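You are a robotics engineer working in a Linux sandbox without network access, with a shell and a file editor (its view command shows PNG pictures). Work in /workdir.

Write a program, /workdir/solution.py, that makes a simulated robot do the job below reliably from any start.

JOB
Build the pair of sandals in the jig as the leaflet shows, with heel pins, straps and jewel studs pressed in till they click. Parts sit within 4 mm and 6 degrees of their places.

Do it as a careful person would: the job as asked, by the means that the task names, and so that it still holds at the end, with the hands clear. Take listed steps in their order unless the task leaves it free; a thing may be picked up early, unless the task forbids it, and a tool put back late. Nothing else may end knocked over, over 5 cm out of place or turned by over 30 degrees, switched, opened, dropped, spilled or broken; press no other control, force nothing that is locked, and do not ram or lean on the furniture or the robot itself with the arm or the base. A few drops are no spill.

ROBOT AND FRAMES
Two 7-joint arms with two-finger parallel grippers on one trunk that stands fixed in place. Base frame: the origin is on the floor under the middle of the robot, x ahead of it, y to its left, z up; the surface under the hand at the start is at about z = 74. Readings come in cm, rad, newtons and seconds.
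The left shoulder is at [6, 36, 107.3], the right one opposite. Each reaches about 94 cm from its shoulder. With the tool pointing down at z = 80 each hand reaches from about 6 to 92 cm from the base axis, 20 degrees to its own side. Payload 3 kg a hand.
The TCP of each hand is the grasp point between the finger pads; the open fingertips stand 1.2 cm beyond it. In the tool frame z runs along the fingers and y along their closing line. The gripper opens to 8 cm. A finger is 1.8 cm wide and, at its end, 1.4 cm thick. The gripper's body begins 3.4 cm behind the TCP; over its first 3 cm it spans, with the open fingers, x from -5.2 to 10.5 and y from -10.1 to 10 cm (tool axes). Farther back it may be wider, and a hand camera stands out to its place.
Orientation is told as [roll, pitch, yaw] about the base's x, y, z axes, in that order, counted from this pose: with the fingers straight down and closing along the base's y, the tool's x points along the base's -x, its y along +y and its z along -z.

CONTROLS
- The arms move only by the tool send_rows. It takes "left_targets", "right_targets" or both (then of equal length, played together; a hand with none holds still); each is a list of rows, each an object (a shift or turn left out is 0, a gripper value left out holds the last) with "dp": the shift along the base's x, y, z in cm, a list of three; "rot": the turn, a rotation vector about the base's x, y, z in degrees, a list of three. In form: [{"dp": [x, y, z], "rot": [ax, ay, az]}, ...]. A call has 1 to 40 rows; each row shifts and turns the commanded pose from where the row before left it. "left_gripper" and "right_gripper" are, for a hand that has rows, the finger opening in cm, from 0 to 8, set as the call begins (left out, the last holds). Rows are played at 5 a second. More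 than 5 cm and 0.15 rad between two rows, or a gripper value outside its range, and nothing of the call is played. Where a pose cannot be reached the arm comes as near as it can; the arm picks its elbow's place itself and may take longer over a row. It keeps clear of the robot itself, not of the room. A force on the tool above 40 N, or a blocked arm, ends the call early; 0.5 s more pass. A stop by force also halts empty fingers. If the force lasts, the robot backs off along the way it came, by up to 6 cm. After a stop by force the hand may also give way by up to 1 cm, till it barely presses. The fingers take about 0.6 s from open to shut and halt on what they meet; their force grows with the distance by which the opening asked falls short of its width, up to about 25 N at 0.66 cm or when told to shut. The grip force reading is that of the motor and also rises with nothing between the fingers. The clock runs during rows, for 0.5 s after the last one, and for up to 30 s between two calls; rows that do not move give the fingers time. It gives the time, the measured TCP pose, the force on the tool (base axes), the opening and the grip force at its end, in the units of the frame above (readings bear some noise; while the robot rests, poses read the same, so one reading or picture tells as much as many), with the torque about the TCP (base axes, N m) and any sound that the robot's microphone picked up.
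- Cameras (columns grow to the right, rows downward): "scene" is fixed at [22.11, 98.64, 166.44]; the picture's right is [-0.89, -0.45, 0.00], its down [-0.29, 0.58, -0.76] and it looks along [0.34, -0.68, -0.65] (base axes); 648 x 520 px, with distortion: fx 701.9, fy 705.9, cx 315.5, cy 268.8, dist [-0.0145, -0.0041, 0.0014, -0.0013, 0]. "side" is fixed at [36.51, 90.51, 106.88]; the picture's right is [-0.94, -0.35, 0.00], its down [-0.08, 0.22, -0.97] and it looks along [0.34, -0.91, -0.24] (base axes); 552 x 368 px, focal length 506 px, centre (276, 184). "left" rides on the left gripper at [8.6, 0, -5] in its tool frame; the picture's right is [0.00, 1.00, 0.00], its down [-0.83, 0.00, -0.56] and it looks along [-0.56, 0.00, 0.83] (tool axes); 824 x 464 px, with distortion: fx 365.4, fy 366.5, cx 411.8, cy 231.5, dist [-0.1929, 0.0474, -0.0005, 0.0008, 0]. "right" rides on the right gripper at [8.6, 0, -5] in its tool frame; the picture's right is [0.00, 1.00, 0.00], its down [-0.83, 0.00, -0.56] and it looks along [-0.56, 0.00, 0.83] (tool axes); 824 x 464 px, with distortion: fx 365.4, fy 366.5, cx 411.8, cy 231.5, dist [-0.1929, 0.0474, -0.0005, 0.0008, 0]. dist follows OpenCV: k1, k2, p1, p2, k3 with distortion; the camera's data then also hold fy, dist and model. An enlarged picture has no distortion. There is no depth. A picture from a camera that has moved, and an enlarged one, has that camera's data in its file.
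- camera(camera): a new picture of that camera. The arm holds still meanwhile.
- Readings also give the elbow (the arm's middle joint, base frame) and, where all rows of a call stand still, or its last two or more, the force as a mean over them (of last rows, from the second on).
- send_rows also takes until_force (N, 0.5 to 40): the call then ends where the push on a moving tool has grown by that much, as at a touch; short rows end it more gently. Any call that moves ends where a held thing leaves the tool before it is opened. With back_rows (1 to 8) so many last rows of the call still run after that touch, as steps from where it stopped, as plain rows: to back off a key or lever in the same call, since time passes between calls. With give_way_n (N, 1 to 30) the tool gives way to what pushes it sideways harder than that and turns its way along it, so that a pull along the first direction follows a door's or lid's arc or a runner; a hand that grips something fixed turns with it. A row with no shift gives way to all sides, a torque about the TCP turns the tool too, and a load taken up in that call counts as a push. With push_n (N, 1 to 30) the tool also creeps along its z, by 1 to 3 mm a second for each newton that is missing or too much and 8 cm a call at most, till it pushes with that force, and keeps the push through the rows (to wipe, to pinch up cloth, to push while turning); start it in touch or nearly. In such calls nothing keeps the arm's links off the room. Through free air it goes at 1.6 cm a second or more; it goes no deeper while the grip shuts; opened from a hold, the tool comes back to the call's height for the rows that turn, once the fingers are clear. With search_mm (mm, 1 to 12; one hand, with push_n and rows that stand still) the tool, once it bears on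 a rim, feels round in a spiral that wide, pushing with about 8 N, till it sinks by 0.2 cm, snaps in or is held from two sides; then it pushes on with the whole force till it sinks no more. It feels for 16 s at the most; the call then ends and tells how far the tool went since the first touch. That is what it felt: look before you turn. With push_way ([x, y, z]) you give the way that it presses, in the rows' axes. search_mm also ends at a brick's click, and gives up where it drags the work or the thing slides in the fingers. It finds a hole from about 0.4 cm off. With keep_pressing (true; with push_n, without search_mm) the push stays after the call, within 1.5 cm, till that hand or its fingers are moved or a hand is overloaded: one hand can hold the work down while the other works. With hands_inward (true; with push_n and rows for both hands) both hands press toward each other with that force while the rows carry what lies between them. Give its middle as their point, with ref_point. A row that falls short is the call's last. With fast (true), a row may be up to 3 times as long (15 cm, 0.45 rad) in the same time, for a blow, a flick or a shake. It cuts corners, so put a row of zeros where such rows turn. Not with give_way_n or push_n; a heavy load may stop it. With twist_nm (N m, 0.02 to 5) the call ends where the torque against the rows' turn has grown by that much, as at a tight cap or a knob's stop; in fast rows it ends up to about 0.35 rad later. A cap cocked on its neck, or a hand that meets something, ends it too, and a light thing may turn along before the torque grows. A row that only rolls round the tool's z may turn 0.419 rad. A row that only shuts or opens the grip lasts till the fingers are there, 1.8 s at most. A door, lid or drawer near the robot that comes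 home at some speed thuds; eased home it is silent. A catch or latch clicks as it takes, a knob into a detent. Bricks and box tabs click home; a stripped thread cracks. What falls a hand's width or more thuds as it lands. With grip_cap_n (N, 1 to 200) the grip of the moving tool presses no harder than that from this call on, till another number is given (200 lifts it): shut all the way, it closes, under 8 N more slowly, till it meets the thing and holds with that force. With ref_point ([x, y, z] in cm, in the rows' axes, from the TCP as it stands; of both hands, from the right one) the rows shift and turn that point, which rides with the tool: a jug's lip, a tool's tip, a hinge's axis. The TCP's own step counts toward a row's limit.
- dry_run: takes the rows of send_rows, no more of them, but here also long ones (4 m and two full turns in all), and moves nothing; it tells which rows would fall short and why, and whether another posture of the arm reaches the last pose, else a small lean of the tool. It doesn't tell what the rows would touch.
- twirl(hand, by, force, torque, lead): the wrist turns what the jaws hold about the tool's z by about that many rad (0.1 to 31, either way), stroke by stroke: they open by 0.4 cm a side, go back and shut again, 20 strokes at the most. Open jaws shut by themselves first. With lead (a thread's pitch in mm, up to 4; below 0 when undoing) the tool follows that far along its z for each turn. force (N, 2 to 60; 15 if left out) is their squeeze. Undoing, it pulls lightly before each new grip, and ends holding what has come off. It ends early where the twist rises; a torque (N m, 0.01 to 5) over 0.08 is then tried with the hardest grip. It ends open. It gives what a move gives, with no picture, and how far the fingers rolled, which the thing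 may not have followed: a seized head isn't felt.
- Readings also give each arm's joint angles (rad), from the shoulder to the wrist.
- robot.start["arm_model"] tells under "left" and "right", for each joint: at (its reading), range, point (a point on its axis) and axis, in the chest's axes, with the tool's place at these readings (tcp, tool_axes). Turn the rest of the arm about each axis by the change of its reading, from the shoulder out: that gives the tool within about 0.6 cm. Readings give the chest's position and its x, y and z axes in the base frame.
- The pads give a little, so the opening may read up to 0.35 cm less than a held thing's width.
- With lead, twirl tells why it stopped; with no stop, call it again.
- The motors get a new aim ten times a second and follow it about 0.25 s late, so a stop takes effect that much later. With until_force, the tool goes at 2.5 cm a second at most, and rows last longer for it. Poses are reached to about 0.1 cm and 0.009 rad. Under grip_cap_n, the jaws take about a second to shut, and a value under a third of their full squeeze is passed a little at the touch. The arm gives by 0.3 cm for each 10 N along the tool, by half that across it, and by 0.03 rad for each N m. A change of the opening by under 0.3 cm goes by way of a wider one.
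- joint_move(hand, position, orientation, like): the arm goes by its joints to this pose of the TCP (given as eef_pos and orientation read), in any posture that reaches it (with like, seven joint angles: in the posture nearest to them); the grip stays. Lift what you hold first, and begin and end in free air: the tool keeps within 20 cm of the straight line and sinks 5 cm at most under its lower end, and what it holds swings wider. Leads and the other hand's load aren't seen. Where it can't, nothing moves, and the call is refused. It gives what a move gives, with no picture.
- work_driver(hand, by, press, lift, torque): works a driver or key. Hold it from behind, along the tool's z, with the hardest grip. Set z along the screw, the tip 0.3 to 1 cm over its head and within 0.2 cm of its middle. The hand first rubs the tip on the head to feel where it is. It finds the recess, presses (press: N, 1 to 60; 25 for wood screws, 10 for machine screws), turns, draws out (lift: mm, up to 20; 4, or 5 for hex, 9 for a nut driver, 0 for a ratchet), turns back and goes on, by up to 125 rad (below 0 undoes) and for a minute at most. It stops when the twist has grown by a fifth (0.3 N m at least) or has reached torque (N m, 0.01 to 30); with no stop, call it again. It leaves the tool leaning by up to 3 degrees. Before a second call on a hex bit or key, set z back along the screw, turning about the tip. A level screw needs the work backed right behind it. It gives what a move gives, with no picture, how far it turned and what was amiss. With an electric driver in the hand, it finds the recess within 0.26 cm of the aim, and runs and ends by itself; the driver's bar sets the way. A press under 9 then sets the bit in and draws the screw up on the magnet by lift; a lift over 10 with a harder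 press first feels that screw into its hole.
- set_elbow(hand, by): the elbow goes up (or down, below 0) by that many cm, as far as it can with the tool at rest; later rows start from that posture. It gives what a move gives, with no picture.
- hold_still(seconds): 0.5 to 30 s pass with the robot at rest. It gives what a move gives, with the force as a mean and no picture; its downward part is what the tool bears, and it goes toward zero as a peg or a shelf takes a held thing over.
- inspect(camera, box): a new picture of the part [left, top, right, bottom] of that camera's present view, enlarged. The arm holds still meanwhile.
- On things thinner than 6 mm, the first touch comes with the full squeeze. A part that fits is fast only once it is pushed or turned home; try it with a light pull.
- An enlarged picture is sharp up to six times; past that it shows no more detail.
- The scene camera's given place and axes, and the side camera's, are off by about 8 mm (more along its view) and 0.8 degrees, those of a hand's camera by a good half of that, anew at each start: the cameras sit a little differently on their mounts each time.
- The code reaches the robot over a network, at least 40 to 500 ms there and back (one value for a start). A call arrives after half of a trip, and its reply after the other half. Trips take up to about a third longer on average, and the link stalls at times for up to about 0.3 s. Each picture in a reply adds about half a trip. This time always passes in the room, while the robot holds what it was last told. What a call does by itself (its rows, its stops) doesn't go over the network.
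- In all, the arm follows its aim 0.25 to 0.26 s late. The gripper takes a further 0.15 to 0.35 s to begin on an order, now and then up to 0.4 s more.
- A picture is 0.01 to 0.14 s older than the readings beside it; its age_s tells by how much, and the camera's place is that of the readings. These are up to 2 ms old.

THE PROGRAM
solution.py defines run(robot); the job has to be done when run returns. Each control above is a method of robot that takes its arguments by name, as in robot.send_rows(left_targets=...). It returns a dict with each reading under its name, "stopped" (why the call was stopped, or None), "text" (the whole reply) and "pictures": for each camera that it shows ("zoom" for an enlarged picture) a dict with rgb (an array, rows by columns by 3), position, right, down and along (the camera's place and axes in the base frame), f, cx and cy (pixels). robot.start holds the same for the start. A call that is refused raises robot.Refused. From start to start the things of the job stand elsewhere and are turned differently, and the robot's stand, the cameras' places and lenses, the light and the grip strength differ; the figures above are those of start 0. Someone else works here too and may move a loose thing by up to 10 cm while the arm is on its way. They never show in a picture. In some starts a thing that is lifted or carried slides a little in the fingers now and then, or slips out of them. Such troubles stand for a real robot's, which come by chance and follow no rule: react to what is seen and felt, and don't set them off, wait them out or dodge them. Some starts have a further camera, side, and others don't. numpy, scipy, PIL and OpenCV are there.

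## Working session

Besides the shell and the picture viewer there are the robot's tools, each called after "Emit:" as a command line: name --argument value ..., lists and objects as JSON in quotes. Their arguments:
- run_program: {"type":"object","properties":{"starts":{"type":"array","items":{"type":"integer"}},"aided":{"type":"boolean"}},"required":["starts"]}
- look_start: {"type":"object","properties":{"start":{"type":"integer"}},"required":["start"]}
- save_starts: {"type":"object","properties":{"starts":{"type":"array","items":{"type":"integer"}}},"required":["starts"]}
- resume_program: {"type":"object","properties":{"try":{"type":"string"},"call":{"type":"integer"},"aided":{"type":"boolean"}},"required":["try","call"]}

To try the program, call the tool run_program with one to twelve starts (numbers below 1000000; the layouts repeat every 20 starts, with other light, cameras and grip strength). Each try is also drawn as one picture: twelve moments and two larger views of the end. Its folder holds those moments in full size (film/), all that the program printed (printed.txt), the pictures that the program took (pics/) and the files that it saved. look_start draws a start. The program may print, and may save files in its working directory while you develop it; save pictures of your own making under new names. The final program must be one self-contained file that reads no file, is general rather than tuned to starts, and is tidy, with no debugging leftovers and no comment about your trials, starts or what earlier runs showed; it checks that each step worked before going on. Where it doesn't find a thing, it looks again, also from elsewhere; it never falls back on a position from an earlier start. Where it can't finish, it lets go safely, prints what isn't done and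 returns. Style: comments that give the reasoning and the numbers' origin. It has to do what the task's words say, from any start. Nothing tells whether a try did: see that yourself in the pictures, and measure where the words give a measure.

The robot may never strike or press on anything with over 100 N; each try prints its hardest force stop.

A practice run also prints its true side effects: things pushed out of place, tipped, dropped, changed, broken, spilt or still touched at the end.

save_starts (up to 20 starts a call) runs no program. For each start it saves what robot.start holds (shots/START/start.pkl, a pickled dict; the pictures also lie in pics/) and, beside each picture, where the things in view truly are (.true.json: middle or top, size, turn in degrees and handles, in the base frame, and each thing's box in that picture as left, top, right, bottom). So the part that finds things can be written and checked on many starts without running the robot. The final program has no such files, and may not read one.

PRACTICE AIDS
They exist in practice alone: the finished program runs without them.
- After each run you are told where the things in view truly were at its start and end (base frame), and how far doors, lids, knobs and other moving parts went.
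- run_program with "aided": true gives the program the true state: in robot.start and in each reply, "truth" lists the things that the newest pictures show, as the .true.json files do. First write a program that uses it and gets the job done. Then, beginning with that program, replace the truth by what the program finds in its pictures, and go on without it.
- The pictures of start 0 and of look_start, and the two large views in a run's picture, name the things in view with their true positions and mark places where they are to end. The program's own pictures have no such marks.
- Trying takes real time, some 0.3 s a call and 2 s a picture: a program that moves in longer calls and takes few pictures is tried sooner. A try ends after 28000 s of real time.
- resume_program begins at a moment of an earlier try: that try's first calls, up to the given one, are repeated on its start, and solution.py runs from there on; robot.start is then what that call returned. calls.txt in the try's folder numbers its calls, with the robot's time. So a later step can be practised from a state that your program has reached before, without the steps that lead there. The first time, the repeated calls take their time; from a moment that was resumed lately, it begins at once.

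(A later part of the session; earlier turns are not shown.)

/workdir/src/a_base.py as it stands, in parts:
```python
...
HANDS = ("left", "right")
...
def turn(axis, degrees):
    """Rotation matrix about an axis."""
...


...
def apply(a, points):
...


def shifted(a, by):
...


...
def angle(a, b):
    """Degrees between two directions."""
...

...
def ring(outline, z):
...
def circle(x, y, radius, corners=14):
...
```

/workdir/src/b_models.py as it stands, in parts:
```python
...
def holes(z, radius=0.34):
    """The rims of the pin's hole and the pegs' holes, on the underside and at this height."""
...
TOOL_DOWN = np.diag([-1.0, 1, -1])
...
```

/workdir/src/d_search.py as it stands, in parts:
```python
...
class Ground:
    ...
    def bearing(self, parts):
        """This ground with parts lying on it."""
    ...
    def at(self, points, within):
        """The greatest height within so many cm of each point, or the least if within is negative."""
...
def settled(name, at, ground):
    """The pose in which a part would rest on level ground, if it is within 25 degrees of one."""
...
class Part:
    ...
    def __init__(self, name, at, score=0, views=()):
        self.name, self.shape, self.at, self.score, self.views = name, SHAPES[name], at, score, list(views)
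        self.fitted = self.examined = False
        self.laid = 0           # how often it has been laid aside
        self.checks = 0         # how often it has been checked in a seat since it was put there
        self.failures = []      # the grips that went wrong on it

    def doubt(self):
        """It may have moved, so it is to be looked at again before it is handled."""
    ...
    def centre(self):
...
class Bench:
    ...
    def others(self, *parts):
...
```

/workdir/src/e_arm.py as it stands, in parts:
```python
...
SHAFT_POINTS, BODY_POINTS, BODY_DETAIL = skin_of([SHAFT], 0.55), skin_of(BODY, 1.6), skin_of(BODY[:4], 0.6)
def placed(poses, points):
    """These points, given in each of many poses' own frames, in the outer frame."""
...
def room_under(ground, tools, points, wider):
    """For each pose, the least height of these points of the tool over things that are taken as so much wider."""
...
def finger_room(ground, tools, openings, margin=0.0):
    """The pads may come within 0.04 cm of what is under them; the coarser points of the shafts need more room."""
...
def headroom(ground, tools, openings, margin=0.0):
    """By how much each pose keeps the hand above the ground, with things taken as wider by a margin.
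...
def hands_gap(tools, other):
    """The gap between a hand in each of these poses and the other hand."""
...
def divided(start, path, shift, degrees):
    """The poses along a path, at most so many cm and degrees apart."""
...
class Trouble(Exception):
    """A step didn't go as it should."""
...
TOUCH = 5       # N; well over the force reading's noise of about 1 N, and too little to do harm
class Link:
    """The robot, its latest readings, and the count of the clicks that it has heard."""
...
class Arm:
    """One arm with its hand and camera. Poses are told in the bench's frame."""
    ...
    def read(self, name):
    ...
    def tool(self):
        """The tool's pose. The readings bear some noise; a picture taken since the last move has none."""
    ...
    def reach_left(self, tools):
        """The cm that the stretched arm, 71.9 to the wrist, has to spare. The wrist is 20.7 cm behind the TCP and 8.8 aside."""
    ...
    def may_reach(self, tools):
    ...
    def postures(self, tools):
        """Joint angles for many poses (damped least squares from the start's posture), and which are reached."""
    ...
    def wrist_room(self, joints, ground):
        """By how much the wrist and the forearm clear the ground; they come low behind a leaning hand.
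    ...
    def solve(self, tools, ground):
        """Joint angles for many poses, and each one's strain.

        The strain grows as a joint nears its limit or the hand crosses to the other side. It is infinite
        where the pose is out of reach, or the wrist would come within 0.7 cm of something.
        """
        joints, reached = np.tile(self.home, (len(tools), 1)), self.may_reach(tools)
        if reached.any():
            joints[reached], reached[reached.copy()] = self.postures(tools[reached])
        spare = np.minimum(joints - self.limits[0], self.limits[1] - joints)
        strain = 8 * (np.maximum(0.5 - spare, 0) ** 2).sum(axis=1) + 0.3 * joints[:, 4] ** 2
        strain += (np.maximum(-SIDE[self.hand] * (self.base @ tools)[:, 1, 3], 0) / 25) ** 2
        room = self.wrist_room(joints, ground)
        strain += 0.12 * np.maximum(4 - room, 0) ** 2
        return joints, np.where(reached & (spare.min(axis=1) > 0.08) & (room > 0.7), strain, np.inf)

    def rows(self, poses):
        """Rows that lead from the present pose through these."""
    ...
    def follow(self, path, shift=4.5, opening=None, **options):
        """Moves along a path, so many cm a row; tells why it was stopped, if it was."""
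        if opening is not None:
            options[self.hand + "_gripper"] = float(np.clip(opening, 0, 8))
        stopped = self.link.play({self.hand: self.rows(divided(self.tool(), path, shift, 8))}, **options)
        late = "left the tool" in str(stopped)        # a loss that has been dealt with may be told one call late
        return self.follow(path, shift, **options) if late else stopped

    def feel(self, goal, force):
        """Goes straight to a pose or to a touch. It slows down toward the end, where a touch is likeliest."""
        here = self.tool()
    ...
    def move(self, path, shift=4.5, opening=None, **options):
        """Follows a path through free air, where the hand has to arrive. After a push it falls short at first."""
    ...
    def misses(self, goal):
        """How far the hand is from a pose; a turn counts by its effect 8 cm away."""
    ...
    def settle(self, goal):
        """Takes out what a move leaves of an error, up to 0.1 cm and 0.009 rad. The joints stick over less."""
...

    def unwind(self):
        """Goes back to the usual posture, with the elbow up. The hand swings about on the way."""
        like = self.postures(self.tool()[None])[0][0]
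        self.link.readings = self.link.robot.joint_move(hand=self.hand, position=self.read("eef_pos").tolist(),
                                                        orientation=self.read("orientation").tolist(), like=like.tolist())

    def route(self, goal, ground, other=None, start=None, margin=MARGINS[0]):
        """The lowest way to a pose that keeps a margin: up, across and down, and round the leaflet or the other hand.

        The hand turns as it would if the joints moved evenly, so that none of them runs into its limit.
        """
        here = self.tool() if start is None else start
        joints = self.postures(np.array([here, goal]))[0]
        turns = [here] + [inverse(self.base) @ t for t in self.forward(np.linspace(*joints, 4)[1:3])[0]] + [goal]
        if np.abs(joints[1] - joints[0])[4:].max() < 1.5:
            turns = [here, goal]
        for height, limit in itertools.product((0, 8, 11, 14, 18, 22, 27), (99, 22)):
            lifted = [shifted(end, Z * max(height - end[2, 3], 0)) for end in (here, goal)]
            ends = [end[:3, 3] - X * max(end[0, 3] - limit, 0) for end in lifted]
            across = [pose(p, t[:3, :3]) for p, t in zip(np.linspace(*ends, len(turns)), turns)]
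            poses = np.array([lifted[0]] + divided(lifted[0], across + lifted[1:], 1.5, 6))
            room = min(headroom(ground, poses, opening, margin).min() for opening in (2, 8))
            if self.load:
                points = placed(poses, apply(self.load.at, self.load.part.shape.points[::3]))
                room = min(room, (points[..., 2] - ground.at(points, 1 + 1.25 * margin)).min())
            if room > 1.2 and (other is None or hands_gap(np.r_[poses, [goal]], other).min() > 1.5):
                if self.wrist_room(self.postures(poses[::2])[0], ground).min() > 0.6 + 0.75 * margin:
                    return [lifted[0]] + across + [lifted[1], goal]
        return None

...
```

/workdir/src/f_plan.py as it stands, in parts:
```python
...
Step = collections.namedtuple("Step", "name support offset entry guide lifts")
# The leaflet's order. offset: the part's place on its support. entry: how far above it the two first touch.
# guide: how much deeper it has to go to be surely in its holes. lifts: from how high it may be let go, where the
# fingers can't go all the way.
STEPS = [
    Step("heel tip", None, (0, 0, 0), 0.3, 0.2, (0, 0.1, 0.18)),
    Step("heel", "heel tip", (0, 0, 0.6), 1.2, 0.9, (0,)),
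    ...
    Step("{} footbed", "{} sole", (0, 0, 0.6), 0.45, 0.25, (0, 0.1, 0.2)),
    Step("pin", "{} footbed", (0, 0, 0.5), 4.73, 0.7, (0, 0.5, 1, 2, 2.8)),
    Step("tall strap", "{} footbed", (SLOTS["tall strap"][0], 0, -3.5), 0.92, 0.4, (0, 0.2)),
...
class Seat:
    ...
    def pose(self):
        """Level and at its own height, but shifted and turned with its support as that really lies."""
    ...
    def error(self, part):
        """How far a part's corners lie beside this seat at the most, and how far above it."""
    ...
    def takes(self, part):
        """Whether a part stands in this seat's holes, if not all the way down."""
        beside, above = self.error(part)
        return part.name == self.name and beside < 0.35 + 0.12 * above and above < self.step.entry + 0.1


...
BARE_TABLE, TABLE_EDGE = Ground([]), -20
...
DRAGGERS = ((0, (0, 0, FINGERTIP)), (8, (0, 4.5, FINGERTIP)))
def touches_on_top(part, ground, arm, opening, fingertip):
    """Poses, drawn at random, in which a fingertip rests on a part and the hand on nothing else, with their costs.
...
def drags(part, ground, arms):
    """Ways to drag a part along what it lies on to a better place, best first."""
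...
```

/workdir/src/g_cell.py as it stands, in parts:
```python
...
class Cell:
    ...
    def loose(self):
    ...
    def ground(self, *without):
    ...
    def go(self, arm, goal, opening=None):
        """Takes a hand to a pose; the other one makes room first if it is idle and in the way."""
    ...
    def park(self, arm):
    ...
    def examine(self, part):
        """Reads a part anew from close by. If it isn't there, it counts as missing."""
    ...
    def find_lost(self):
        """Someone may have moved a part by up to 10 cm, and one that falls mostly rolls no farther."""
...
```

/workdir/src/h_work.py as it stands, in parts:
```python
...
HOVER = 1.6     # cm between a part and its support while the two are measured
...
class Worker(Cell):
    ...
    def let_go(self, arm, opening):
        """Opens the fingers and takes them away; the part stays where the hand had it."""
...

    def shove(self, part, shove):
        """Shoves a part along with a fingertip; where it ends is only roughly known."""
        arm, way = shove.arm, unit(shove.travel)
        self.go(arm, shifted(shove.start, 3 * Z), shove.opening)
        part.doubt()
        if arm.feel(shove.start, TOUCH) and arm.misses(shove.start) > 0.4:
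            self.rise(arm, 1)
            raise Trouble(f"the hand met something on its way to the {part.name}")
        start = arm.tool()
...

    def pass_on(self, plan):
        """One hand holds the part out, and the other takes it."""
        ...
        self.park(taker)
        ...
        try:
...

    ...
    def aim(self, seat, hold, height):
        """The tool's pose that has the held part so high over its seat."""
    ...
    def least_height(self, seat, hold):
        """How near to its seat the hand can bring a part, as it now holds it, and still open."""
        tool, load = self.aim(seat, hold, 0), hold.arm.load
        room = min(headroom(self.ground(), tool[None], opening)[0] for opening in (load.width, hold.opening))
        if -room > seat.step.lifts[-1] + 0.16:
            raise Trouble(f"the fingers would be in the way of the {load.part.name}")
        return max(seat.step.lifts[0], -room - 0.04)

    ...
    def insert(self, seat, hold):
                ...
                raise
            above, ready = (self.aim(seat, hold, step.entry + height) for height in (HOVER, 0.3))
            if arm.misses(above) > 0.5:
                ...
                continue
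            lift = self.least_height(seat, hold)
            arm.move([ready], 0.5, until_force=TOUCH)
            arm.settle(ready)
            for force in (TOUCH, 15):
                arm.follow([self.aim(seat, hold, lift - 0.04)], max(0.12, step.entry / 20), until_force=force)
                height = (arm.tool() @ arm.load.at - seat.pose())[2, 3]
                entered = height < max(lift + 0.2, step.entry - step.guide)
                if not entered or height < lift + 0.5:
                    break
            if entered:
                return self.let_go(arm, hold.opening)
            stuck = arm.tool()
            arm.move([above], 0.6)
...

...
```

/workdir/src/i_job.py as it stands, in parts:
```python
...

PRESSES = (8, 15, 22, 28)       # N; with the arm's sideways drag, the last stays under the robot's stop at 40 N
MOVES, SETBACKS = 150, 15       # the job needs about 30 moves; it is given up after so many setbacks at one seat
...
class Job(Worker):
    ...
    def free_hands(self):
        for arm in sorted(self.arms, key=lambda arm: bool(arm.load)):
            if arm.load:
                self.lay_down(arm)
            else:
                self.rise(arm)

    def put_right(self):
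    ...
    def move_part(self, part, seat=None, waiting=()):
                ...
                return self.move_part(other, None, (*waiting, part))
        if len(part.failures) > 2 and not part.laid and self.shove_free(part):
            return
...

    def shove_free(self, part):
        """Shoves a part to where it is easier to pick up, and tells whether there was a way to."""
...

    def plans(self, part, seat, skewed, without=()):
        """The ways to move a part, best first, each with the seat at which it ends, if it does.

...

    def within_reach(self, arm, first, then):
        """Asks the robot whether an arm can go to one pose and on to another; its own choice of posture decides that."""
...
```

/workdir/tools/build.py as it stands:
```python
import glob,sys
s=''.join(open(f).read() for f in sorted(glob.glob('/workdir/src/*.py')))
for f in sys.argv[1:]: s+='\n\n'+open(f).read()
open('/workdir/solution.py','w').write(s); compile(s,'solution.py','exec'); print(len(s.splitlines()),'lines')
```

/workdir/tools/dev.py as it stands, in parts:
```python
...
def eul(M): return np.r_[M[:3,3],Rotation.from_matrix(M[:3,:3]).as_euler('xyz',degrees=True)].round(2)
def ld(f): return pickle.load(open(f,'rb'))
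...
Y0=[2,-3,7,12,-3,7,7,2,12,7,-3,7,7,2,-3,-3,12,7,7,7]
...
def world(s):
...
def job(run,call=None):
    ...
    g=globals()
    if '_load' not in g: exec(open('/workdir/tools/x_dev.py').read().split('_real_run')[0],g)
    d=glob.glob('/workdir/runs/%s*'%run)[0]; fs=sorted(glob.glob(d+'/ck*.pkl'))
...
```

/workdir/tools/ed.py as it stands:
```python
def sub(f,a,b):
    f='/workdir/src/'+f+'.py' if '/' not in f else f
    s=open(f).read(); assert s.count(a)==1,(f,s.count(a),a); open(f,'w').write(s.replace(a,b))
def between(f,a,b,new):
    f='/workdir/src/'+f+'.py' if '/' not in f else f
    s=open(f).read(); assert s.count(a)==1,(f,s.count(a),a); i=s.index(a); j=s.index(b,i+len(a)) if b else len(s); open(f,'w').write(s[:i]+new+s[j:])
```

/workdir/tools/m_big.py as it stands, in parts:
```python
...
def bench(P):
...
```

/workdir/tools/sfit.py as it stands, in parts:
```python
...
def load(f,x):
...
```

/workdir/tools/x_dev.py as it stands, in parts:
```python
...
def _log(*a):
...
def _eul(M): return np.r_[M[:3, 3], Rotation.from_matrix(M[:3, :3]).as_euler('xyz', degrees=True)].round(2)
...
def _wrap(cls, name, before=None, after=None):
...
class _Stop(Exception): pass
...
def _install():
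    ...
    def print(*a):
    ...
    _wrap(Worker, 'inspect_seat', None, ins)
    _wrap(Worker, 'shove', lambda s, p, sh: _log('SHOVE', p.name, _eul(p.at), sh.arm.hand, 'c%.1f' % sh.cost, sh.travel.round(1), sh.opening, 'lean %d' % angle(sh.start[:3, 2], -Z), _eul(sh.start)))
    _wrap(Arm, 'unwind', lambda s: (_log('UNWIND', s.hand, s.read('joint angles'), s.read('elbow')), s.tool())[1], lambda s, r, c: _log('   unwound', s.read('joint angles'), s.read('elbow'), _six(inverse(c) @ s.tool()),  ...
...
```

```bash
cd /workdir/tools; export OMP_NUM_THREADS=1 PYTHONPATH=$PYTHONPATH:/workdir/tools; cat > /tmp/e2.py <<'EOF'
from ed import *
sub('e_arm','''        The strain grows as a joint nears its limit or the hand crosses to the other side. It is infinite
        where the pose is out of reach, or the wrist would come within 0.7 cm of something.''','''        The strain grows as a joint nears its limit, the arm gets straight or the hand crosses to the other side.
        It is infinite where the pose is out of reach, or the wrist would come within 0.7 cm of something.''')
sub('e_arm','''        room = self.wrist_room(joints, ground)
        strain += 0.12 * np.maximum(4 - room, 0) ** 2
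''','''        room = self.wrist_room(joints, ground)
        strain += 0.12 * np.maximum(4 - room, 0) ** 2 + 0.16 * np.maximum(4 - self.reach_left(tools), 0) ** 2
''')
sub('e_arm','''        """Moves along a path, so many cm a row; tells why it was stopped, if it was."""
        if opening is not None:''','''        """Moves along a path, so many cm a row; tells why it was stopped, if it was.

        It isn't sent beyond its reach, where the elbow would snap through to the wrong side.
        """
        here = self.tool()
        poses = divided(here, path, shift, 8)
        if self.reach_left(np.array([here] + poses)).min() < min(0.1, self.reach_left(here[None])[0] - 0.05):
            raise Trouble(f"the {self.hand} arm is too short")
        if opening is not None:''')
sub('e_arm','''self.rows(divided(self.tool(), path, shift, 8))}, **options)
        late''','''self.rows(poses)}, **options)
        late''')
sub('e_arm','''    def unwind(self):
        """Goes back to the usual posture, with the elbow up. The hand swings about on the way."""
        like = self.postures(self.tool()[None])[0][0]
        self.link.readings = self.link.robot.joint_move(hand=self.hand, position=self.read("eef_pos").tolist(),
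''','''    def overstretched(self):
        """Once the elbow is past straight, rows can't bring the hand back toward the shoulder."""
        return self.read("joint angles")[3] < self.limits[0, 3] - 0.05

    def unwind(self, shift=np.zeros(3)):
        """Goes back to the usual posture, with the elbow up. The hand swings about on the way."""
        like = self.postures(shifted(self.tool(), shift)[None])[0][0]
        self.link.readings = self.link.robot.joint_move(hand=self.hand, position=(self.read("eef_pos") + shift).tolist(),
''')
sub('e_arm','''            if room > 1.2 and (other is None or hands_gap(np.r_[poses, [goal]], other).min() > 1.5):
''','''            reached = self.reach_left(poses).min() > min(0.3, *self.reach_left(np.array([here, goal]))) - 0.04
            if room > 1.2 and reached and (other is None or hands_gap(np.r_[poses, [goal]], other).min() > 1.5):
''')
sub('i_job','''        for arm in sorted(self.arms, key=lambda arm: bool(arm.load)):
            if arm.load:
''','''        for arm in sorted(self.arms, key=lambda arm: bool(arm.load)):
            if arm.overstretched():
                arm.follow([shifted(arm.tool(), Z * max(20 - arm.tool()[2, 3], 0))], 1, until_force=15)
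                arm.unwind(4 * Z - 8 * X)
            if arm.load:
''')
sub('i_job','''PRESSES = (8, 15, 22, 28)       # N; with the arm's sideways drag, the last stays under the robot's stop at 40 N''',
'''# N, for 2 s each. A pin rubs with 10 N and clicks at about 20; with the arm's sideways drag, the last press
# stays under the robot's stop at 40 N.
PRESSES = (8, 15, 15, 22, 22, 28)''')
sub('f_plan','''    Step("pin", "{} footbed", (0, 0, 0.5), 4.73, 0.7, (0, 0.5, 1, 2, 2.8)),''','''    Step("pin", "{} footbed", (0, 0, 0.5), 4.73, 0.7, (3.15,)),''')
sub('f_plan','''# guide: how much deeper it has to go to be surely in its holes. lifts: from how high it may be let go, where the
# fingers can't go all the way.
''','''# guide: how much deeper it has to go to be surely in its holes. lifts: from how high it may be let go, where the
# fingers can't go all the way. The pin is let go before it starts to rub, 2.85 cm up: from there on it would lift
# the whole stack if the hand gave way.
''')
sub('f_plan','''        """Whether a part stands in this seat's holes, if not all the way down."""
        beside, above = self.error(part)
        return part.name == self.name and beside < 0.35 + 0.12 * above and above < self.step.entry + 0.1''','''        """Whether a part stands in this seat's holes, if not all the way down. A pin can't stand anywhere else."""
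        beside, above = self.error(part)
        play = 1.2 if self.name == "pin" else 0.35 + 0.12 * above
        return part.name == self.name and beside < play and above < self.step.entry + 0.1''')
between('h_work','''            above, ready = (self.aim''','''            stuck = arm.tool()''','''            lift = self.least_height(seat, hold)
            above, ready = (self.aim(seat, hold, step.entry + height) for height in (HOVER, 0.3))
            if arm.misses(above) > 0.5:
                arm.move([above], 1)
                continue
            arm.move([ready], 0.5, until_force=TOUCH)
            arm.settle(ready)
            arm.follow([self.aim(seat, hold, lift - 0.04)], 0.12, until_force=TOUCH)
            if (arm.tool() @ arm.load.at - seat.pose())[2, 3] < max(lift + 0.2, step.entry - step.guide):
                return self.let_go(arm, hold.opening)
''')
sub('h_work','''        tool, load = self.aim(seat, hold, 0), hold.arm.load
        room = min(headroom(self.ground(), tool[None], opening)[0] for opening in (load.width, hold.opening))
''','''        tool, load = self.aim(seat, hold, 0), hold.arm.load
        if not hold.arm.may_reach(tool[None])[0]:
            raise Trouble(f"the {hold.arm.hand} arm can't reach the seat as it holds the {load.part.name}")
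        room = min(headroom(self.ground(), tool[None], opening)[0] for opening in (load.width, hold.opening))
''')
EOF
python /tmp/e2.py; grep -n "def holds" -A28 ../src/f_plan.py | grep -n lift
```

```text
1:127:    def holds(self, at, ground, arms, lifts=(0,), among=None, upright=1.0):
4:130-        The part may be held up to a lift above that pose. A leaning hand costs more, by the factor
16:142-            left = room >= -max(lifts)
19:145-        lift = np.r_[lifts, 0][np.searchsorted(lifts, -room)]
20:146-        tools, numbers, costs, lift = (column[room >= -max(lifts)] for column in (tools, numbers, costs, lift))
21:147-        tools[:, 2, 3] += lift
25:151-        costs += 0.8 * tight + 0.5 * (lift - lifts[0]) / max(*lifts, 0.1)
```

```bash
cd /workdir/tools; export OMP_NUM_THREADS=1 PYTHONPATH=$PYTHONPATH:/workdir/tools; cat > /tmp/t2.py <<'EOF'
from dev import *
class R: start=ld('/workdir/shots/0/start.pkl')
for s,name,xy in [(3,'heel tip',(38.6,24.4)),(18,'heel tip',(41.3,28.1)),(5,'heel tip',(41.7,29.7))]:
    B=world(s); L=Link(R); arms=[Arm(L,h,pose((52.6,Y0[s%20],74))) for h in HANDS]
    part=min([p for p in B.parts if p.name==name],key=lambda p:np.linalg.norm(p.centre()[:2]-xy))
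    l=settled(part.name,part.at,B.bare)
    if l is not None: part.at=l
    ground=B.bare.bearing(B.others(part)); arm=arms[0]
    print(s,eul(part.at),'leaf',B.clutter[-1][0,:,1])
    for opening,fingertip in DRAGGERS:
        random, count, points = np.random.default_rng(0), 200000, part.points()
        tools = np.tile(np.eye(4), (count, 1, 1))
        tools[:, :3, :3] = Rotation.from_euler("ZYZ", random.random((count, 3)) * (360, 62, 360), degrees=True).as_matrix() @ TOOL_DOWN
        tools[:, :3, 3] = points[random.integers(len(points), size=count)] + Z - tools[:, :3, :3] @ fingertip
        tools = tools[arm.may_reach(tools)]; print(' reach',len(tools)); tools=tools[:20000]
        tools = tools[room_under(ground, tools, BODY_POINTS, 0.1) > 0]; print(' body',len(tools)); tools=tools[:3000]
        alone = BARE_TABLE.bearing([part])
        tools[:, 2, 3] -= finger_room(alone, tools, opening, -0.1)
        hr=headroom(ground, tools, opening, 0.1) > 0.2; st=arm.solve(tools,ground)[1]
        print(' headroom',hr.sum(),'solve',np.isfinite(st).sum(),'both',(hr&np.isfinite(st)).sum())
        ok=hr&np.isfinite(st)
        tipz=(tools[:,:3,:3]@np.array(fingertip)+tools[:,:3,3])[:,2]
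        print(' lean',np.percentile(angle(tools[ok,:3,2],-Z),[0,10,50,90]) if ok.any() else '', 'tipz',np.percentile(tipz[ok],[0,10,50,90]) if ok.any() else '','strain',np.percentile(st[ok],[0,10,50]) if ok.any() else '')
    print(alone.at(part.points(),-0.3).max(), alone.at(part.points(),0).max())
EOF
python /tmp/t2.py
```

```text
3 [ 38.71  24.42   0.     0.    -0.   -94.91] leaf [-21.412 -21.385  21.415  21.388]
 reach 39028
 body 174
 headroom 31 solve 86 both 9
 lean [18.281 19.775 28.575 42.315] tipz [0.648 0.673 1.711 2.103] strain [1.317 2.306 2.898]
 reach 42666
 body 676
 headroom 29 solve 555 both 9
 lean [21.01  24.688 36.796 39.661] tipz [0.696 0.775 1.012 1.636] strain [1.168 1.827 3.962]
1.3343027 1.8
18 [41.28 28.08  0.    0.    0.   34.43] leaf [-21.401 -21.385  21.415  21.399]
 reach 21731
 body 358
 headroom 86 solve 225 both 61
 lean [20.039 33.282 44.311 51.71 ] tipz [0.711 0.814 1.743 2.263] strain [1.004 1.52  2.458]
 reach 25065
 body 1724
 headroom 330 solve 1290 both 96
 lean [10.497 24.703 36.978 45.343] tipz [0.645 0.946 1.604 2.024] strain [0.211 0.714 1.944]
0.6 1.8
5 [41.74 29.69  0.    0.    0.   51.64] leaf [-21.395 -21.393  21.407  21.405]
 reach 17863
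 body 458
 headroom 148 solve 310 both 95
 lean [24.332 35.342 47.108 53.197] tipz [0.867 1.006 1.534 2.232] strain [0.97  1.487 2.966]
 reach 21613
 body 2452
 headroom 656 solve 2010 both 397
 lean [14.332 23.723 38.357 49.873] tipz [0.636 0.933 1.643 2.103] strain [0.177 0.651 1.895]
0.6 1.8
```

```bash
cd /workdir/tools; export OMP_NUM_THREADS=1 PYTHONPATH=$PYTHONPATH:/workdir/tools; cat > /tmp/e3.py <<'EOF'
from ed import *
between('f_plan','def touches_on_top','def ease_of_picking','''def touches_on_top(part, ground, arm, opening, fingertip):
    """Poses in which a fingertip rests on a part and the hand on nothing else, with their costs.

    They are drawn at random, and once more near the turns that fitted. The less the hand leans, the more room
    it has, and the lower and the nearer to its middle it meets the part, the better.
    """
    random, points, alone = np.random.default_rng(0), part.points(), BARE_TABLE.bearing([part])
    turns = Rotation.from_euler("ZYZ", random.random((100000, 3)) * (360, 62, 360), degrees=True).as_matrix() @ TOOL_DOWN
    for _ in range(2):
        tools = np.tile(np.eye(4), (len(turns), 1, 1))
        tools[:, :3, :3], tools[:, :3, 3] = turns, points[random.integers(len(points), size=len(turns))] + Z / 2 - turns @ fingertip
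        tools = tools[arm.may_reach(tools)][:20000]
        tools = tools[room_under(ground, tools, BODY_POINTS, 0.1) > -1][:3000]
        tools[:, 2, 3] -= finger_room(alone, tools, opening, -0.05)
        tools = tools[headroom(ground, tools, opening, 0.1) > 0.2]
        tools = tools[np.isfinite(arm.solve(tools, ground)[1])] if len(tools) else tools
        if not len(tools):
            return tools, np.zeros(0)
        turns = Rotation.from_rotvec(random.normal(0, 0.06, (6000, 3))).as_matrix() @ random.choice(tools, 6000)[:, :3, :3]
    tips = placed(tools, np.array([fingertip]))[:, 0]
    drop = np.max([finger_room(alone, pose(beside) @ tools, opening, -0.05) for beside in ring(circle(0, 0, 0.35, 6), 0)], axis=0)
    costs = (angle(tools[:, :3, 2], -Z) / 45) ** 2 + 0.5 * np.linalg.norm((tips - apply(part.at, part.shape.middle))[:, :2], axis=1)
    costs += tips[:, 2] - points[:, 2].min() + 0.7 * (headroom(ground, tools, opening, 0.6) < 0.1) + 3 * drop     # it may slip off
    return tools, costs + arm.solve(tools, ground)[1]


''')
EOF
python /tmp/e3.py; time python t_shove.py "[(3,'heel tip',(38.6,24.4)),(18,'heel tip',(41.3,28.1)),(5,'heel tip',(41.7,29.7)),(8,'shank',(3.6,40.7))]"
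```

```text
L 3 heel tip [ 38.71  24.42   0.     0.    -0.   -94.91] 22 22s
   6.6 left [-5.   8.7  0. ] 0 at [37.8 26.8  2.1] z [ 0.39 -0.11 -0.91] y [0.7  0.68 0.22]
   7.4 left [-5.   8.7  0. ] 8 at [34.5 23.9  3.2] z [ 0.17 -0.43 -0.89] y [ 0.92  0.4  -0.02]
   7.7 left [-4.6  3.9  0. ] 8 at [34.  23.6  3.1] z [ 0.19 -0.4  -0.9 ] y [ 0.88  0.47 -0.02]
   8.0 left [-4.6  3.9  0. ] 0 at [38.5 26.1  2.9] z [ 0.43 -0.19 -0.88] y [0.76 0.61 0.24]
   8.4 left [-3.   5.2  0. ] 0 at [37.  26.3  1.8] z [ 0.32 -0.15 -0.93] y [0.75 0.65 0.15]
L 18 heel tip [41.28 28.08  0.    0.    0.   34.43] 33 14s
   5.8 left [-5.6  2.1  0. ] 8 at [38.9 33.1  1.9] z [ 0.52  0.06 -0.85] y [ 0.15 -0.99  0.01]
   5.9 left [-5.   8.7  0. ] 8 at [38.9 33.1  1.9] z [ 0.52  0.06 -0.85] y [ 0.15 -0.99  0.01]
   6.4 left [-6.  0.  0.] 8 at [38.9 33.1  1.9] z [ 0.52  0.06 -0.85] y [ 0.15 -0.99  0.01]
   6.6 left [-4.6  3.9  0. ] 8 at [38.9 33.1  1.9] z [ 0.52  0.06 -0.85] y [ 0.15 -0.99  0.01]
   7.0 left [-3.   5.2  0. ] 8 at [38.9 33.1  1.9] z [ 0.52  0.06 -0.85] y [ 0.15 -0.99  0.01]
L 5 heel tip [41.74 29.69  0.    0.    0.   51.64] 36 14s
   5.9 left [-6.  0.  0.] 8 at [39.1 34.2  2.1] z [ 0.53  0.16 -0.83] y [ 0.26 -0.96 -0.02]
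   6.1 left [-4.6  3.9  0. ] 8 at [38.5 34.3  2. ] z [ 0.47  0.17 -0.86] y [ 0.35 -0.94  0.01]
   6.2 left [-7.7  6.4  0. ] 8 at [38.3 34.7  2.6] z [ 0.56  0.26 -0.78] y [ 0.28 -0.95 -0.12]
   6.3 left [-5.6  2.1  0. ] 8 at [38.8 34.7  2. ] z [ 0.52  0.12 -0.84] y [ 0.22 -0.97 -0.  ]
   6.5 left [-3.   5.2  0. ] 8 at [38.5 34.3  2. ] z [ 0.47  0.17 -0.86] y [ 0.35 -0.94  0.01]
L 8 shank [   7.15   40.83    0.59   -0.    -17.63 -178.04] 22 22s
   3.1 left [10.  0.  0.] 8 at [ 7.9 40.3  3.1] z [ 0.07  0.01 -1.  ] y [-0.99  0.08 -0.07]
   3.1 left [10.  0.  0.] 0 at [ 3.8 40.8  2.9] z [ 0.01 -0.09 -1.  ] y [-1.   -0.09  0.  ]
   3.4 left [6. 0. 0.] 8 at [ 7.9 40.3  3.1] z [ 0.07  0.01 -1.  ] y [-0.99  0.08 -0.07]
   3.4 left [6. 0. 0.] 0 at [ 3.8 40.8  2.9] z [ 0.01 -0.09 -1.  ] y [-1.   -0.09  0.  ]
   3.7 left [-10.   0.   0.] 0 at [ 3.8 40.8  2.9] z [ 0.01 -0.09 -1.  ] y [-1.   -0.09  0.  ]
real	1m15.308s
user	1m14.708s
sys	0m0.653s
```

```bash
cd /workdir/tools; export OMP_NUM_THREADS=1 PYTHONPATH=$PYTHONPATH:/workdir/tools; cat > /tmp/e4.py <<'EOF'
from ed import *
between('h_work','    def shove(self','    def pass_on','''    def drag(self, part, drag):
        """Sets a fingertip on a part and draws it along, 2 cm at a time, till it is there or the finger slips off."""
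        arm = drag.arm
        self.go(arm, shifted(drag.start, 3 * Z), drag.opening)
        part.doubt()
        arm.feel(shifted(drag.start, -0.2 * Z), 3)
        start = arm.tool()
        for goal in divided(start, [shifted(start, drag.travel)], 2, 90) * (arm.misses(drag.start) < 0.7):
            way = (goal - arm.tool())[:3, 3] * (1, 1, 0)
            if arm.follow([shifted(arm.tool(), way)], 0.4, push_n=4, push_way=[0, 0, -1]) or arm.misses(goal) > 0.5:
                break
            part.at = shifted(part.at, way)
        arm.move([shifted(arm.tool(), 4 * Z)], 1)

''')
between('i_job','    def shove_free(self','    def plans','''    def drag_free(self, part):
        """Drags a part to where it is easier to pick up, and tells whether there was a way to.

        Each try on a part begins further down the list.
        """
        ways = drags(part, self.ground(part), self.arms)[:12]
        for drag in ways[part.dragged % max(len(ways), 1):]:
            part.dragged += 1
            if self.within_reach(drag.arm, drag.start, shifted(drag.start, drag.travel)):
                part.failures.clear()
                self.drag(part, drag)
                return True
        return False

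''')
s=open('/workdir/src/i_job.py').read().replace('self.shove_free','self.drag_free'); open('/workdir/src/i_job.py','w').write(s)
sub('d_search','''        self.laid = 0           # how often it has been laid aside
''','''        self.laid = self.dragged = 0        # how often it has been laid aside, and dragged
''')
sub('/workdir/tools/x_dev.py',"_wrap(Worker, 'shove', lambda s, p, sh: _log('SHOVE'","_wrap(Worker, 'drag', lambda s, p, sh: _log('DRAG'")
EOF
python /tmp/e4.py; cd ..; cat > /tmp/code1.py <<'EOF'
part=max([p for p in j.loose() if p.name=='heel tip'],key=lambda p:p.centre()[0])
_log('tip',_eul(part.at))
for k in range(2):
    _log('drag',j.drag_free(part))
    j.examine(part)
    if part not in j.bench.parts: j.find_lost(); part=max([p for p in j.loose() if p.name=='heel tip'],key=lambda p:p.centre()[0])
    _log('now',_eul(part.at))
    if part.centre()[1]>28: break
# elbow flip
a=j.arms[1]; j.park(j.arms[0])
g=pose((16,-5,12),turn(Y,0)@turn(Z,180)@turn(Y,10)@TOOL_DOWN)
_log('reach',a.reach_left(g[None]))
j.go(a,shifted(g,-6*X))
for k in range(12):
    j.link.play({a.hand:a.rows(divided(a.tool(),[shifted(a.tool(),1.2*X)],1,8))},rest=2)
    _log('  q',a.read('joint angles'),a.reach_left(a.tool()[None]),_eul(a.tool()))
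    if a.overstretched(): break
j.free_hands()
_log('  after',a.read('joint angles'),a.reach_left(a.tool()[None]),_eul(a.tool()))
j.park(a)
_log('  parked',a.read('joint angles'))
EOF
echo '{"setbacks":7,"verbose":1,"fits":1,"seconds":3600,"resume":"/workdir/runs/017_start43/ck0149.pkl","code":"/tmp/code1.py"}' > devcfg.json; cp /tmp/code1.py tools/code1.py; sed -i 's#/tmp/code1.py#/workdir/tools/code1.py#' devcfg.json; python tools/build.py tools/x_dev.py; sed -n 145,153p runs/017_start43/calls.txt
```

```text
2771 lines
145 437.2 s inspect
146 468.2 s send_rows
147 468.3 s inspect
148 472.3 s send_rows
149 472.4 s inspect
```

Emit:
resume_program --try "017_start43" --call 149 --aided true

```text
start 43: the program ran to its end; ended at 505 s after 3 calls; force stops 0; side effects: pair tip r is still touched; picture: runs/018_start43/film.png
truly, at the start (base frame, cm): heel tip middle [79.5, 16.0, 75.3], turned 0.0 degrees; pegged heel middle [78.8, 24.3, 76.6], turned 6.0 degrees; left slotted sole middle [61.1, 28.5, 77.3], turned 0.0 degrees; bent shank middle [72.5, 37.5, 75.8], turned 77.0 degrees; left footbed middle [53.9, 12.5, 76.6], turned -44.0 degrees; heel tip middle [91.2, 36.7, 74.9], turned -87.0 degrees; pegged heel middle [74.9, -31.6, 76.2], turned -51.0 degrees; right slotted sole middle [61.1, -4.5, 77.3], turned 0.0 degrees; bent shank middle [55.8, -30.0, 74.1], turned 29.0 degrees; right footbed middle [61.1, -15.6, 77.2], turned 0.0 degrees; padded heel pin middle [71.9, 6.8, 75.4], turned 101.0 degrees; tall silver strap middle [66.5, 45.0, 77.2], turned -56.0 degrees; low glitter strap middle [72.8, 53.2, 75.9], turned -103.0 degrees; jewel stud middle [52.0, 51.2, 74.8], turned 23.0 degrees; padded heel pin middle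 [90.8, -17.1, 74.9], turned 97.0 degrees; tall silver strap middle [72.9, 14.7, 77.2], turned -140.0 degrees
truly, at the end (base frame, cm): heel tip middle [79.5, 16.0, 75.3], turned 0.0 degrees; pegged heel middle [78.8, 24.3, 76.6], turned 6.0 degrees; left slotted sole middle [61.1, 28.5, 77.3], turned 0.0 degrees; bent shank middle [72.5, 37.5, 75.8], turned 77.0 degrees; left footbed middle [39.6, 50.0, 75.7], turned -91.0 degrees; heel tip middle [91.2, 36.7, 74.9], turned -88.0 degrees; pegged heel middle [74.9, -31.6, 76.2], turned -51.0 degrees; right slotted sole middle [61.1, -4.5, 77.3], turned 0.0 degrees; bent shank middle [55.8, -30.0, 74.1], turned 29.0 degrees; right footbed middle [61.1, -15.6, 77.2], turned 0.0 degrees; padded heel pin middle [43.9, -4.9, 74.9], turned -158.0 degrees; tall silver strap middle [66.5, 45.0, 77.2], turned -56.0 degrees; low glitter strap middle [72.8, 53.2, 75.9], turned -103.0 degrees; jewel stud middle [52.0, 51.2, 74.8], turned 23.0 degrees; padded heel pin middle [90.8, -17.1, 74.9], turned 97.0 degrees; tall silver strap middle [43.5, 29.0, 76.8], turned 0.0 degrees
152 CRASH                     ~~~~^^^^^^^^^^^^^^^^^^^^^^^^^^^^^^^^^^^^^^^^^^^^^^^^^^^^^^^^^^^^^^
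  File "<string>", line 4, in <module>
  File "solution.py", line 2525, in drag_free
    self.drag(part, drag)
    ~~~~~~~~~^^^^^^^^^^^^
  File "solution.py", line 2706, in g
    r = f(self, *a, **k)
  File "solution.py", line 2236, in drag
    for goal in divided(start, [shifted(start, drag.travel)], 2, 90) * (arm.misses(drag.start) < 0.7):
                ~~~~~~~~~~~~~~~~~~~~~~~~~~~~~~~~~~~~~~~~~~~~~~~~~~~~~^~~~~~~~~~~~~~~~~~~~~~~~~~~~~~~~
TypeError: can't multiply sequence by non-int of type 'numpy.bool'
```

```bash
cd /workdir/tools; export OMP_NUM_THREADS=1 PYTHONPATH=$PYTHONPATH:/workdir/tools; cat ../runs/018_start43/log.txt | cut -c1-220; cat > /tmp/e5.py <<'EOF'
from ed import *
sub('h_work','''        for goal in divided(start, [shifted(start, drag.travel)], 2, 90) * (arm.misses(drag.start) < 0.7):
            way = (goal - arm.tool())[:3, 3] * (1, 1, 0)
''','''        for goal in divided(start, [shifted(start, drag.travel)], 2, 90) if arm.misses(drag.start) < 0.7 else []:
            way = (goal - arm.tool())[:3, 3] * (1, 1, 0)
''')
EOF
python /tmp/e5.py; cd ..; python tools/build.py tools/x_dev.py
```

```text
 149    0  242 tip [ 38.58  24.4    0.09  -0.    -0.04 -87.44]
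 150    0  278 DRAG heel tip [ 38.58  24.4    0.09  -0.    -0.04 -87.44] left c6.9 [-1.7  9.8  0. ] 0 lean 24 [ 37.34  26.71   2.14 166.28  20.01 129.44]
 151  502  280       rows left 6 {'left_gripper': 0.0} stop: None F [0.3, 0.1, 0.3] op 0.01 {} 
 151  502  280          arrival [-0.14 -0.1  -0.07 -0.32 -0.37 -0.38]
 152  505  281       rows left 12 {'until_force': 3} stop: stopped in row 11 (left hand): TOUCH F [-1.1, 0.2, 0.3] op 0.01 {} 
 152  505  281          arrival [ 0.11  0.23 -0.09  0.1   0.04  0.11]
 152  505  281 Traceback (most recent call last):
  File "solution.py", line 2766, in run
    if _CFG.get('code'): exec(open(_CFG['code']).read(), dict(globals(), j=j, robot=robot)); return
                         ~~~~^^^^^^^^^^^^^^^^^^^^^^^^^^^^^^^^^^^^^^^^^^^^^^^^^^^^^^^^^^^^^^
  File "<string>", line 4, in <module>
  File "solution.py", line 2525, in drag_free
    self.drag(part, drag)
    ~~~~~~~~~^^^^^^^^^^^^
  File "solution.py", line 2706, in g
    r = f(self, *a, **k)
  File "solution.py", line 2236, in drag
    for goal in divided(start, [shifted(start, drag.travel)], 2, 90) * (arm.misses(drag.start) < 0.7):
                ~~~~~~~~~~~~~~~~~~~~~~~~~~~~~~~~~~~~~~~~~~~~~~~~~~~~~^~~~~~~~~~~~~~~~~~~~~~~~~~~~~~~~
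TypeError: can't multiply sequence by non-int of type 'numpy.bool'

 152  505  281 ## CRASH                     ~~~~^^^^^^^^^^^^^^^^^^^^^^^^^^^^^^^^^^^^^^^^^^^^^^^^^^^^^^^^^^^^^^
  File "<string>", line 4, in <module>
  File "solution.py", line 2525, in drag_free
    self.drag(part, drag)
    ~~~~~~~~~^^^^^^^^^^^^
  File "solution.py", line 2706, in g
    r = f(self, *a, **k)
  File "solution.py", line 2236, in drag
    for goal in divided(start, [shifted(start, drag.travel)], 2, 90) * (arm.misses(drag.start) < 0.7):
                ~~~~~~~~~~~~~~~~~~~~~~~~~~~~~~~~~~~~~~~~~~~~~~~~~~~~~^~~~~~~~~~~~~~~~~~~~~~~~~~~~~~~~
TypeError: can't multiply sequence by non-int of type 'numpy.bool'

 152  505  281 end, cpu 29 rss 332
2771 lines
```

Emit:
resume_program --try "017_start43" --call 149 --aided true

```text
start 43: the program ran to its end; ended at 629 s after 62 calls; force stops 0; side effects: none; picture: runs/019_start43/film.png
truly, at the start (base frame, cm): heel tip middle [79.5, 16.0, 75.3], turned 0.0 degrees; pegged heel middle [78.8, 24.3, 76.6], turned 6.0 degrees; left slotted sole middle [61.1, 28.5, 77.3], turned 0.0 degrees; bent shank middle [72.5, 37.5, 75.8], turned 77.0 degrees; left footbed middle [53.9, 12.5, 76.6], turned -44.0 degrees; heel tip middle [91.2, 36.7, 74.9], turned -87.0 degrees; pegged heel middle [74.9, -31.6, 76.2], turned -51.0 degrees; right slotted sole middle [61.1, -4.5, 77.3], turned 0.0 degrees; bent shank middle [55.8, -30.0, 74.1], turned 29.0 degrees; right footbed middle [61.1, -15.6, 77.2], turned 0.0 degrees; padded heel pin middle [71.9, 6.8, 75.4], turned 101.0 degrees; tall silver strap middle [66.5, 45.0, 77.2], turned -56.0 degrees; low glitter strap middle [72.8, 53.2, 75.9], turned -103.0 degrees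; jewel stud middle [52.0, 51.2, 74.8], turned 23.0 degrees; padded heel pin middle [90.8, -17.1, 74.9], turned 97.0 degrees; tall silver strap middle [72.9, 14.7, 77.2], turned -140.0 degrees
truly, at the end (base frame, cm): heel tip middle [79.5, 16.0, 75.3], turned 0.0 degrees; pegged heel middle [78.8, 24.3, 76.6], turned 6.0 degrees; left slotted sole middle [61.1, 28.5, 77.3], turned 0.0 degrees; bent shank middle [72.5, 37.5, 75.8], turned 77.0 degrees; left footbed middle [39.6, 50.0, 75.7], turned -91.0 degrees; heel tip middle [91.2, 36.8, 74.9], turned -93.0 degrees; pegged heel middle [74.9, -31.6, 76.2], turned -51.0 degrees; right slotted sole middle [61.1, -4.5, 77.3], turned 0.0 degrees; bent shank middle [55.8, -30.0, 74.1], turned 29.0 degrees; right footbed middle [61.1, -15.6, 77.2], turned 0.0 degrees; padded heel pin middle [43.9, -4.9, 74.9], turned -158.0 degrees; tall silver strap middle [66.5, 45.0, 77.2], turned -56.0 degrees; low glitter strap middle [72.8, 53.2, 75.9], turned -103.0 degrees; jewel stud middle [52.0, 51.2, 74.8], turned 23.0 degrees; padded heel pin middle [90.8, -17.1, 74.9], turned 97.0 degrees; tall silver strap middle [43.5, 29.0, 76.8], turned 0.0 degrees
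```

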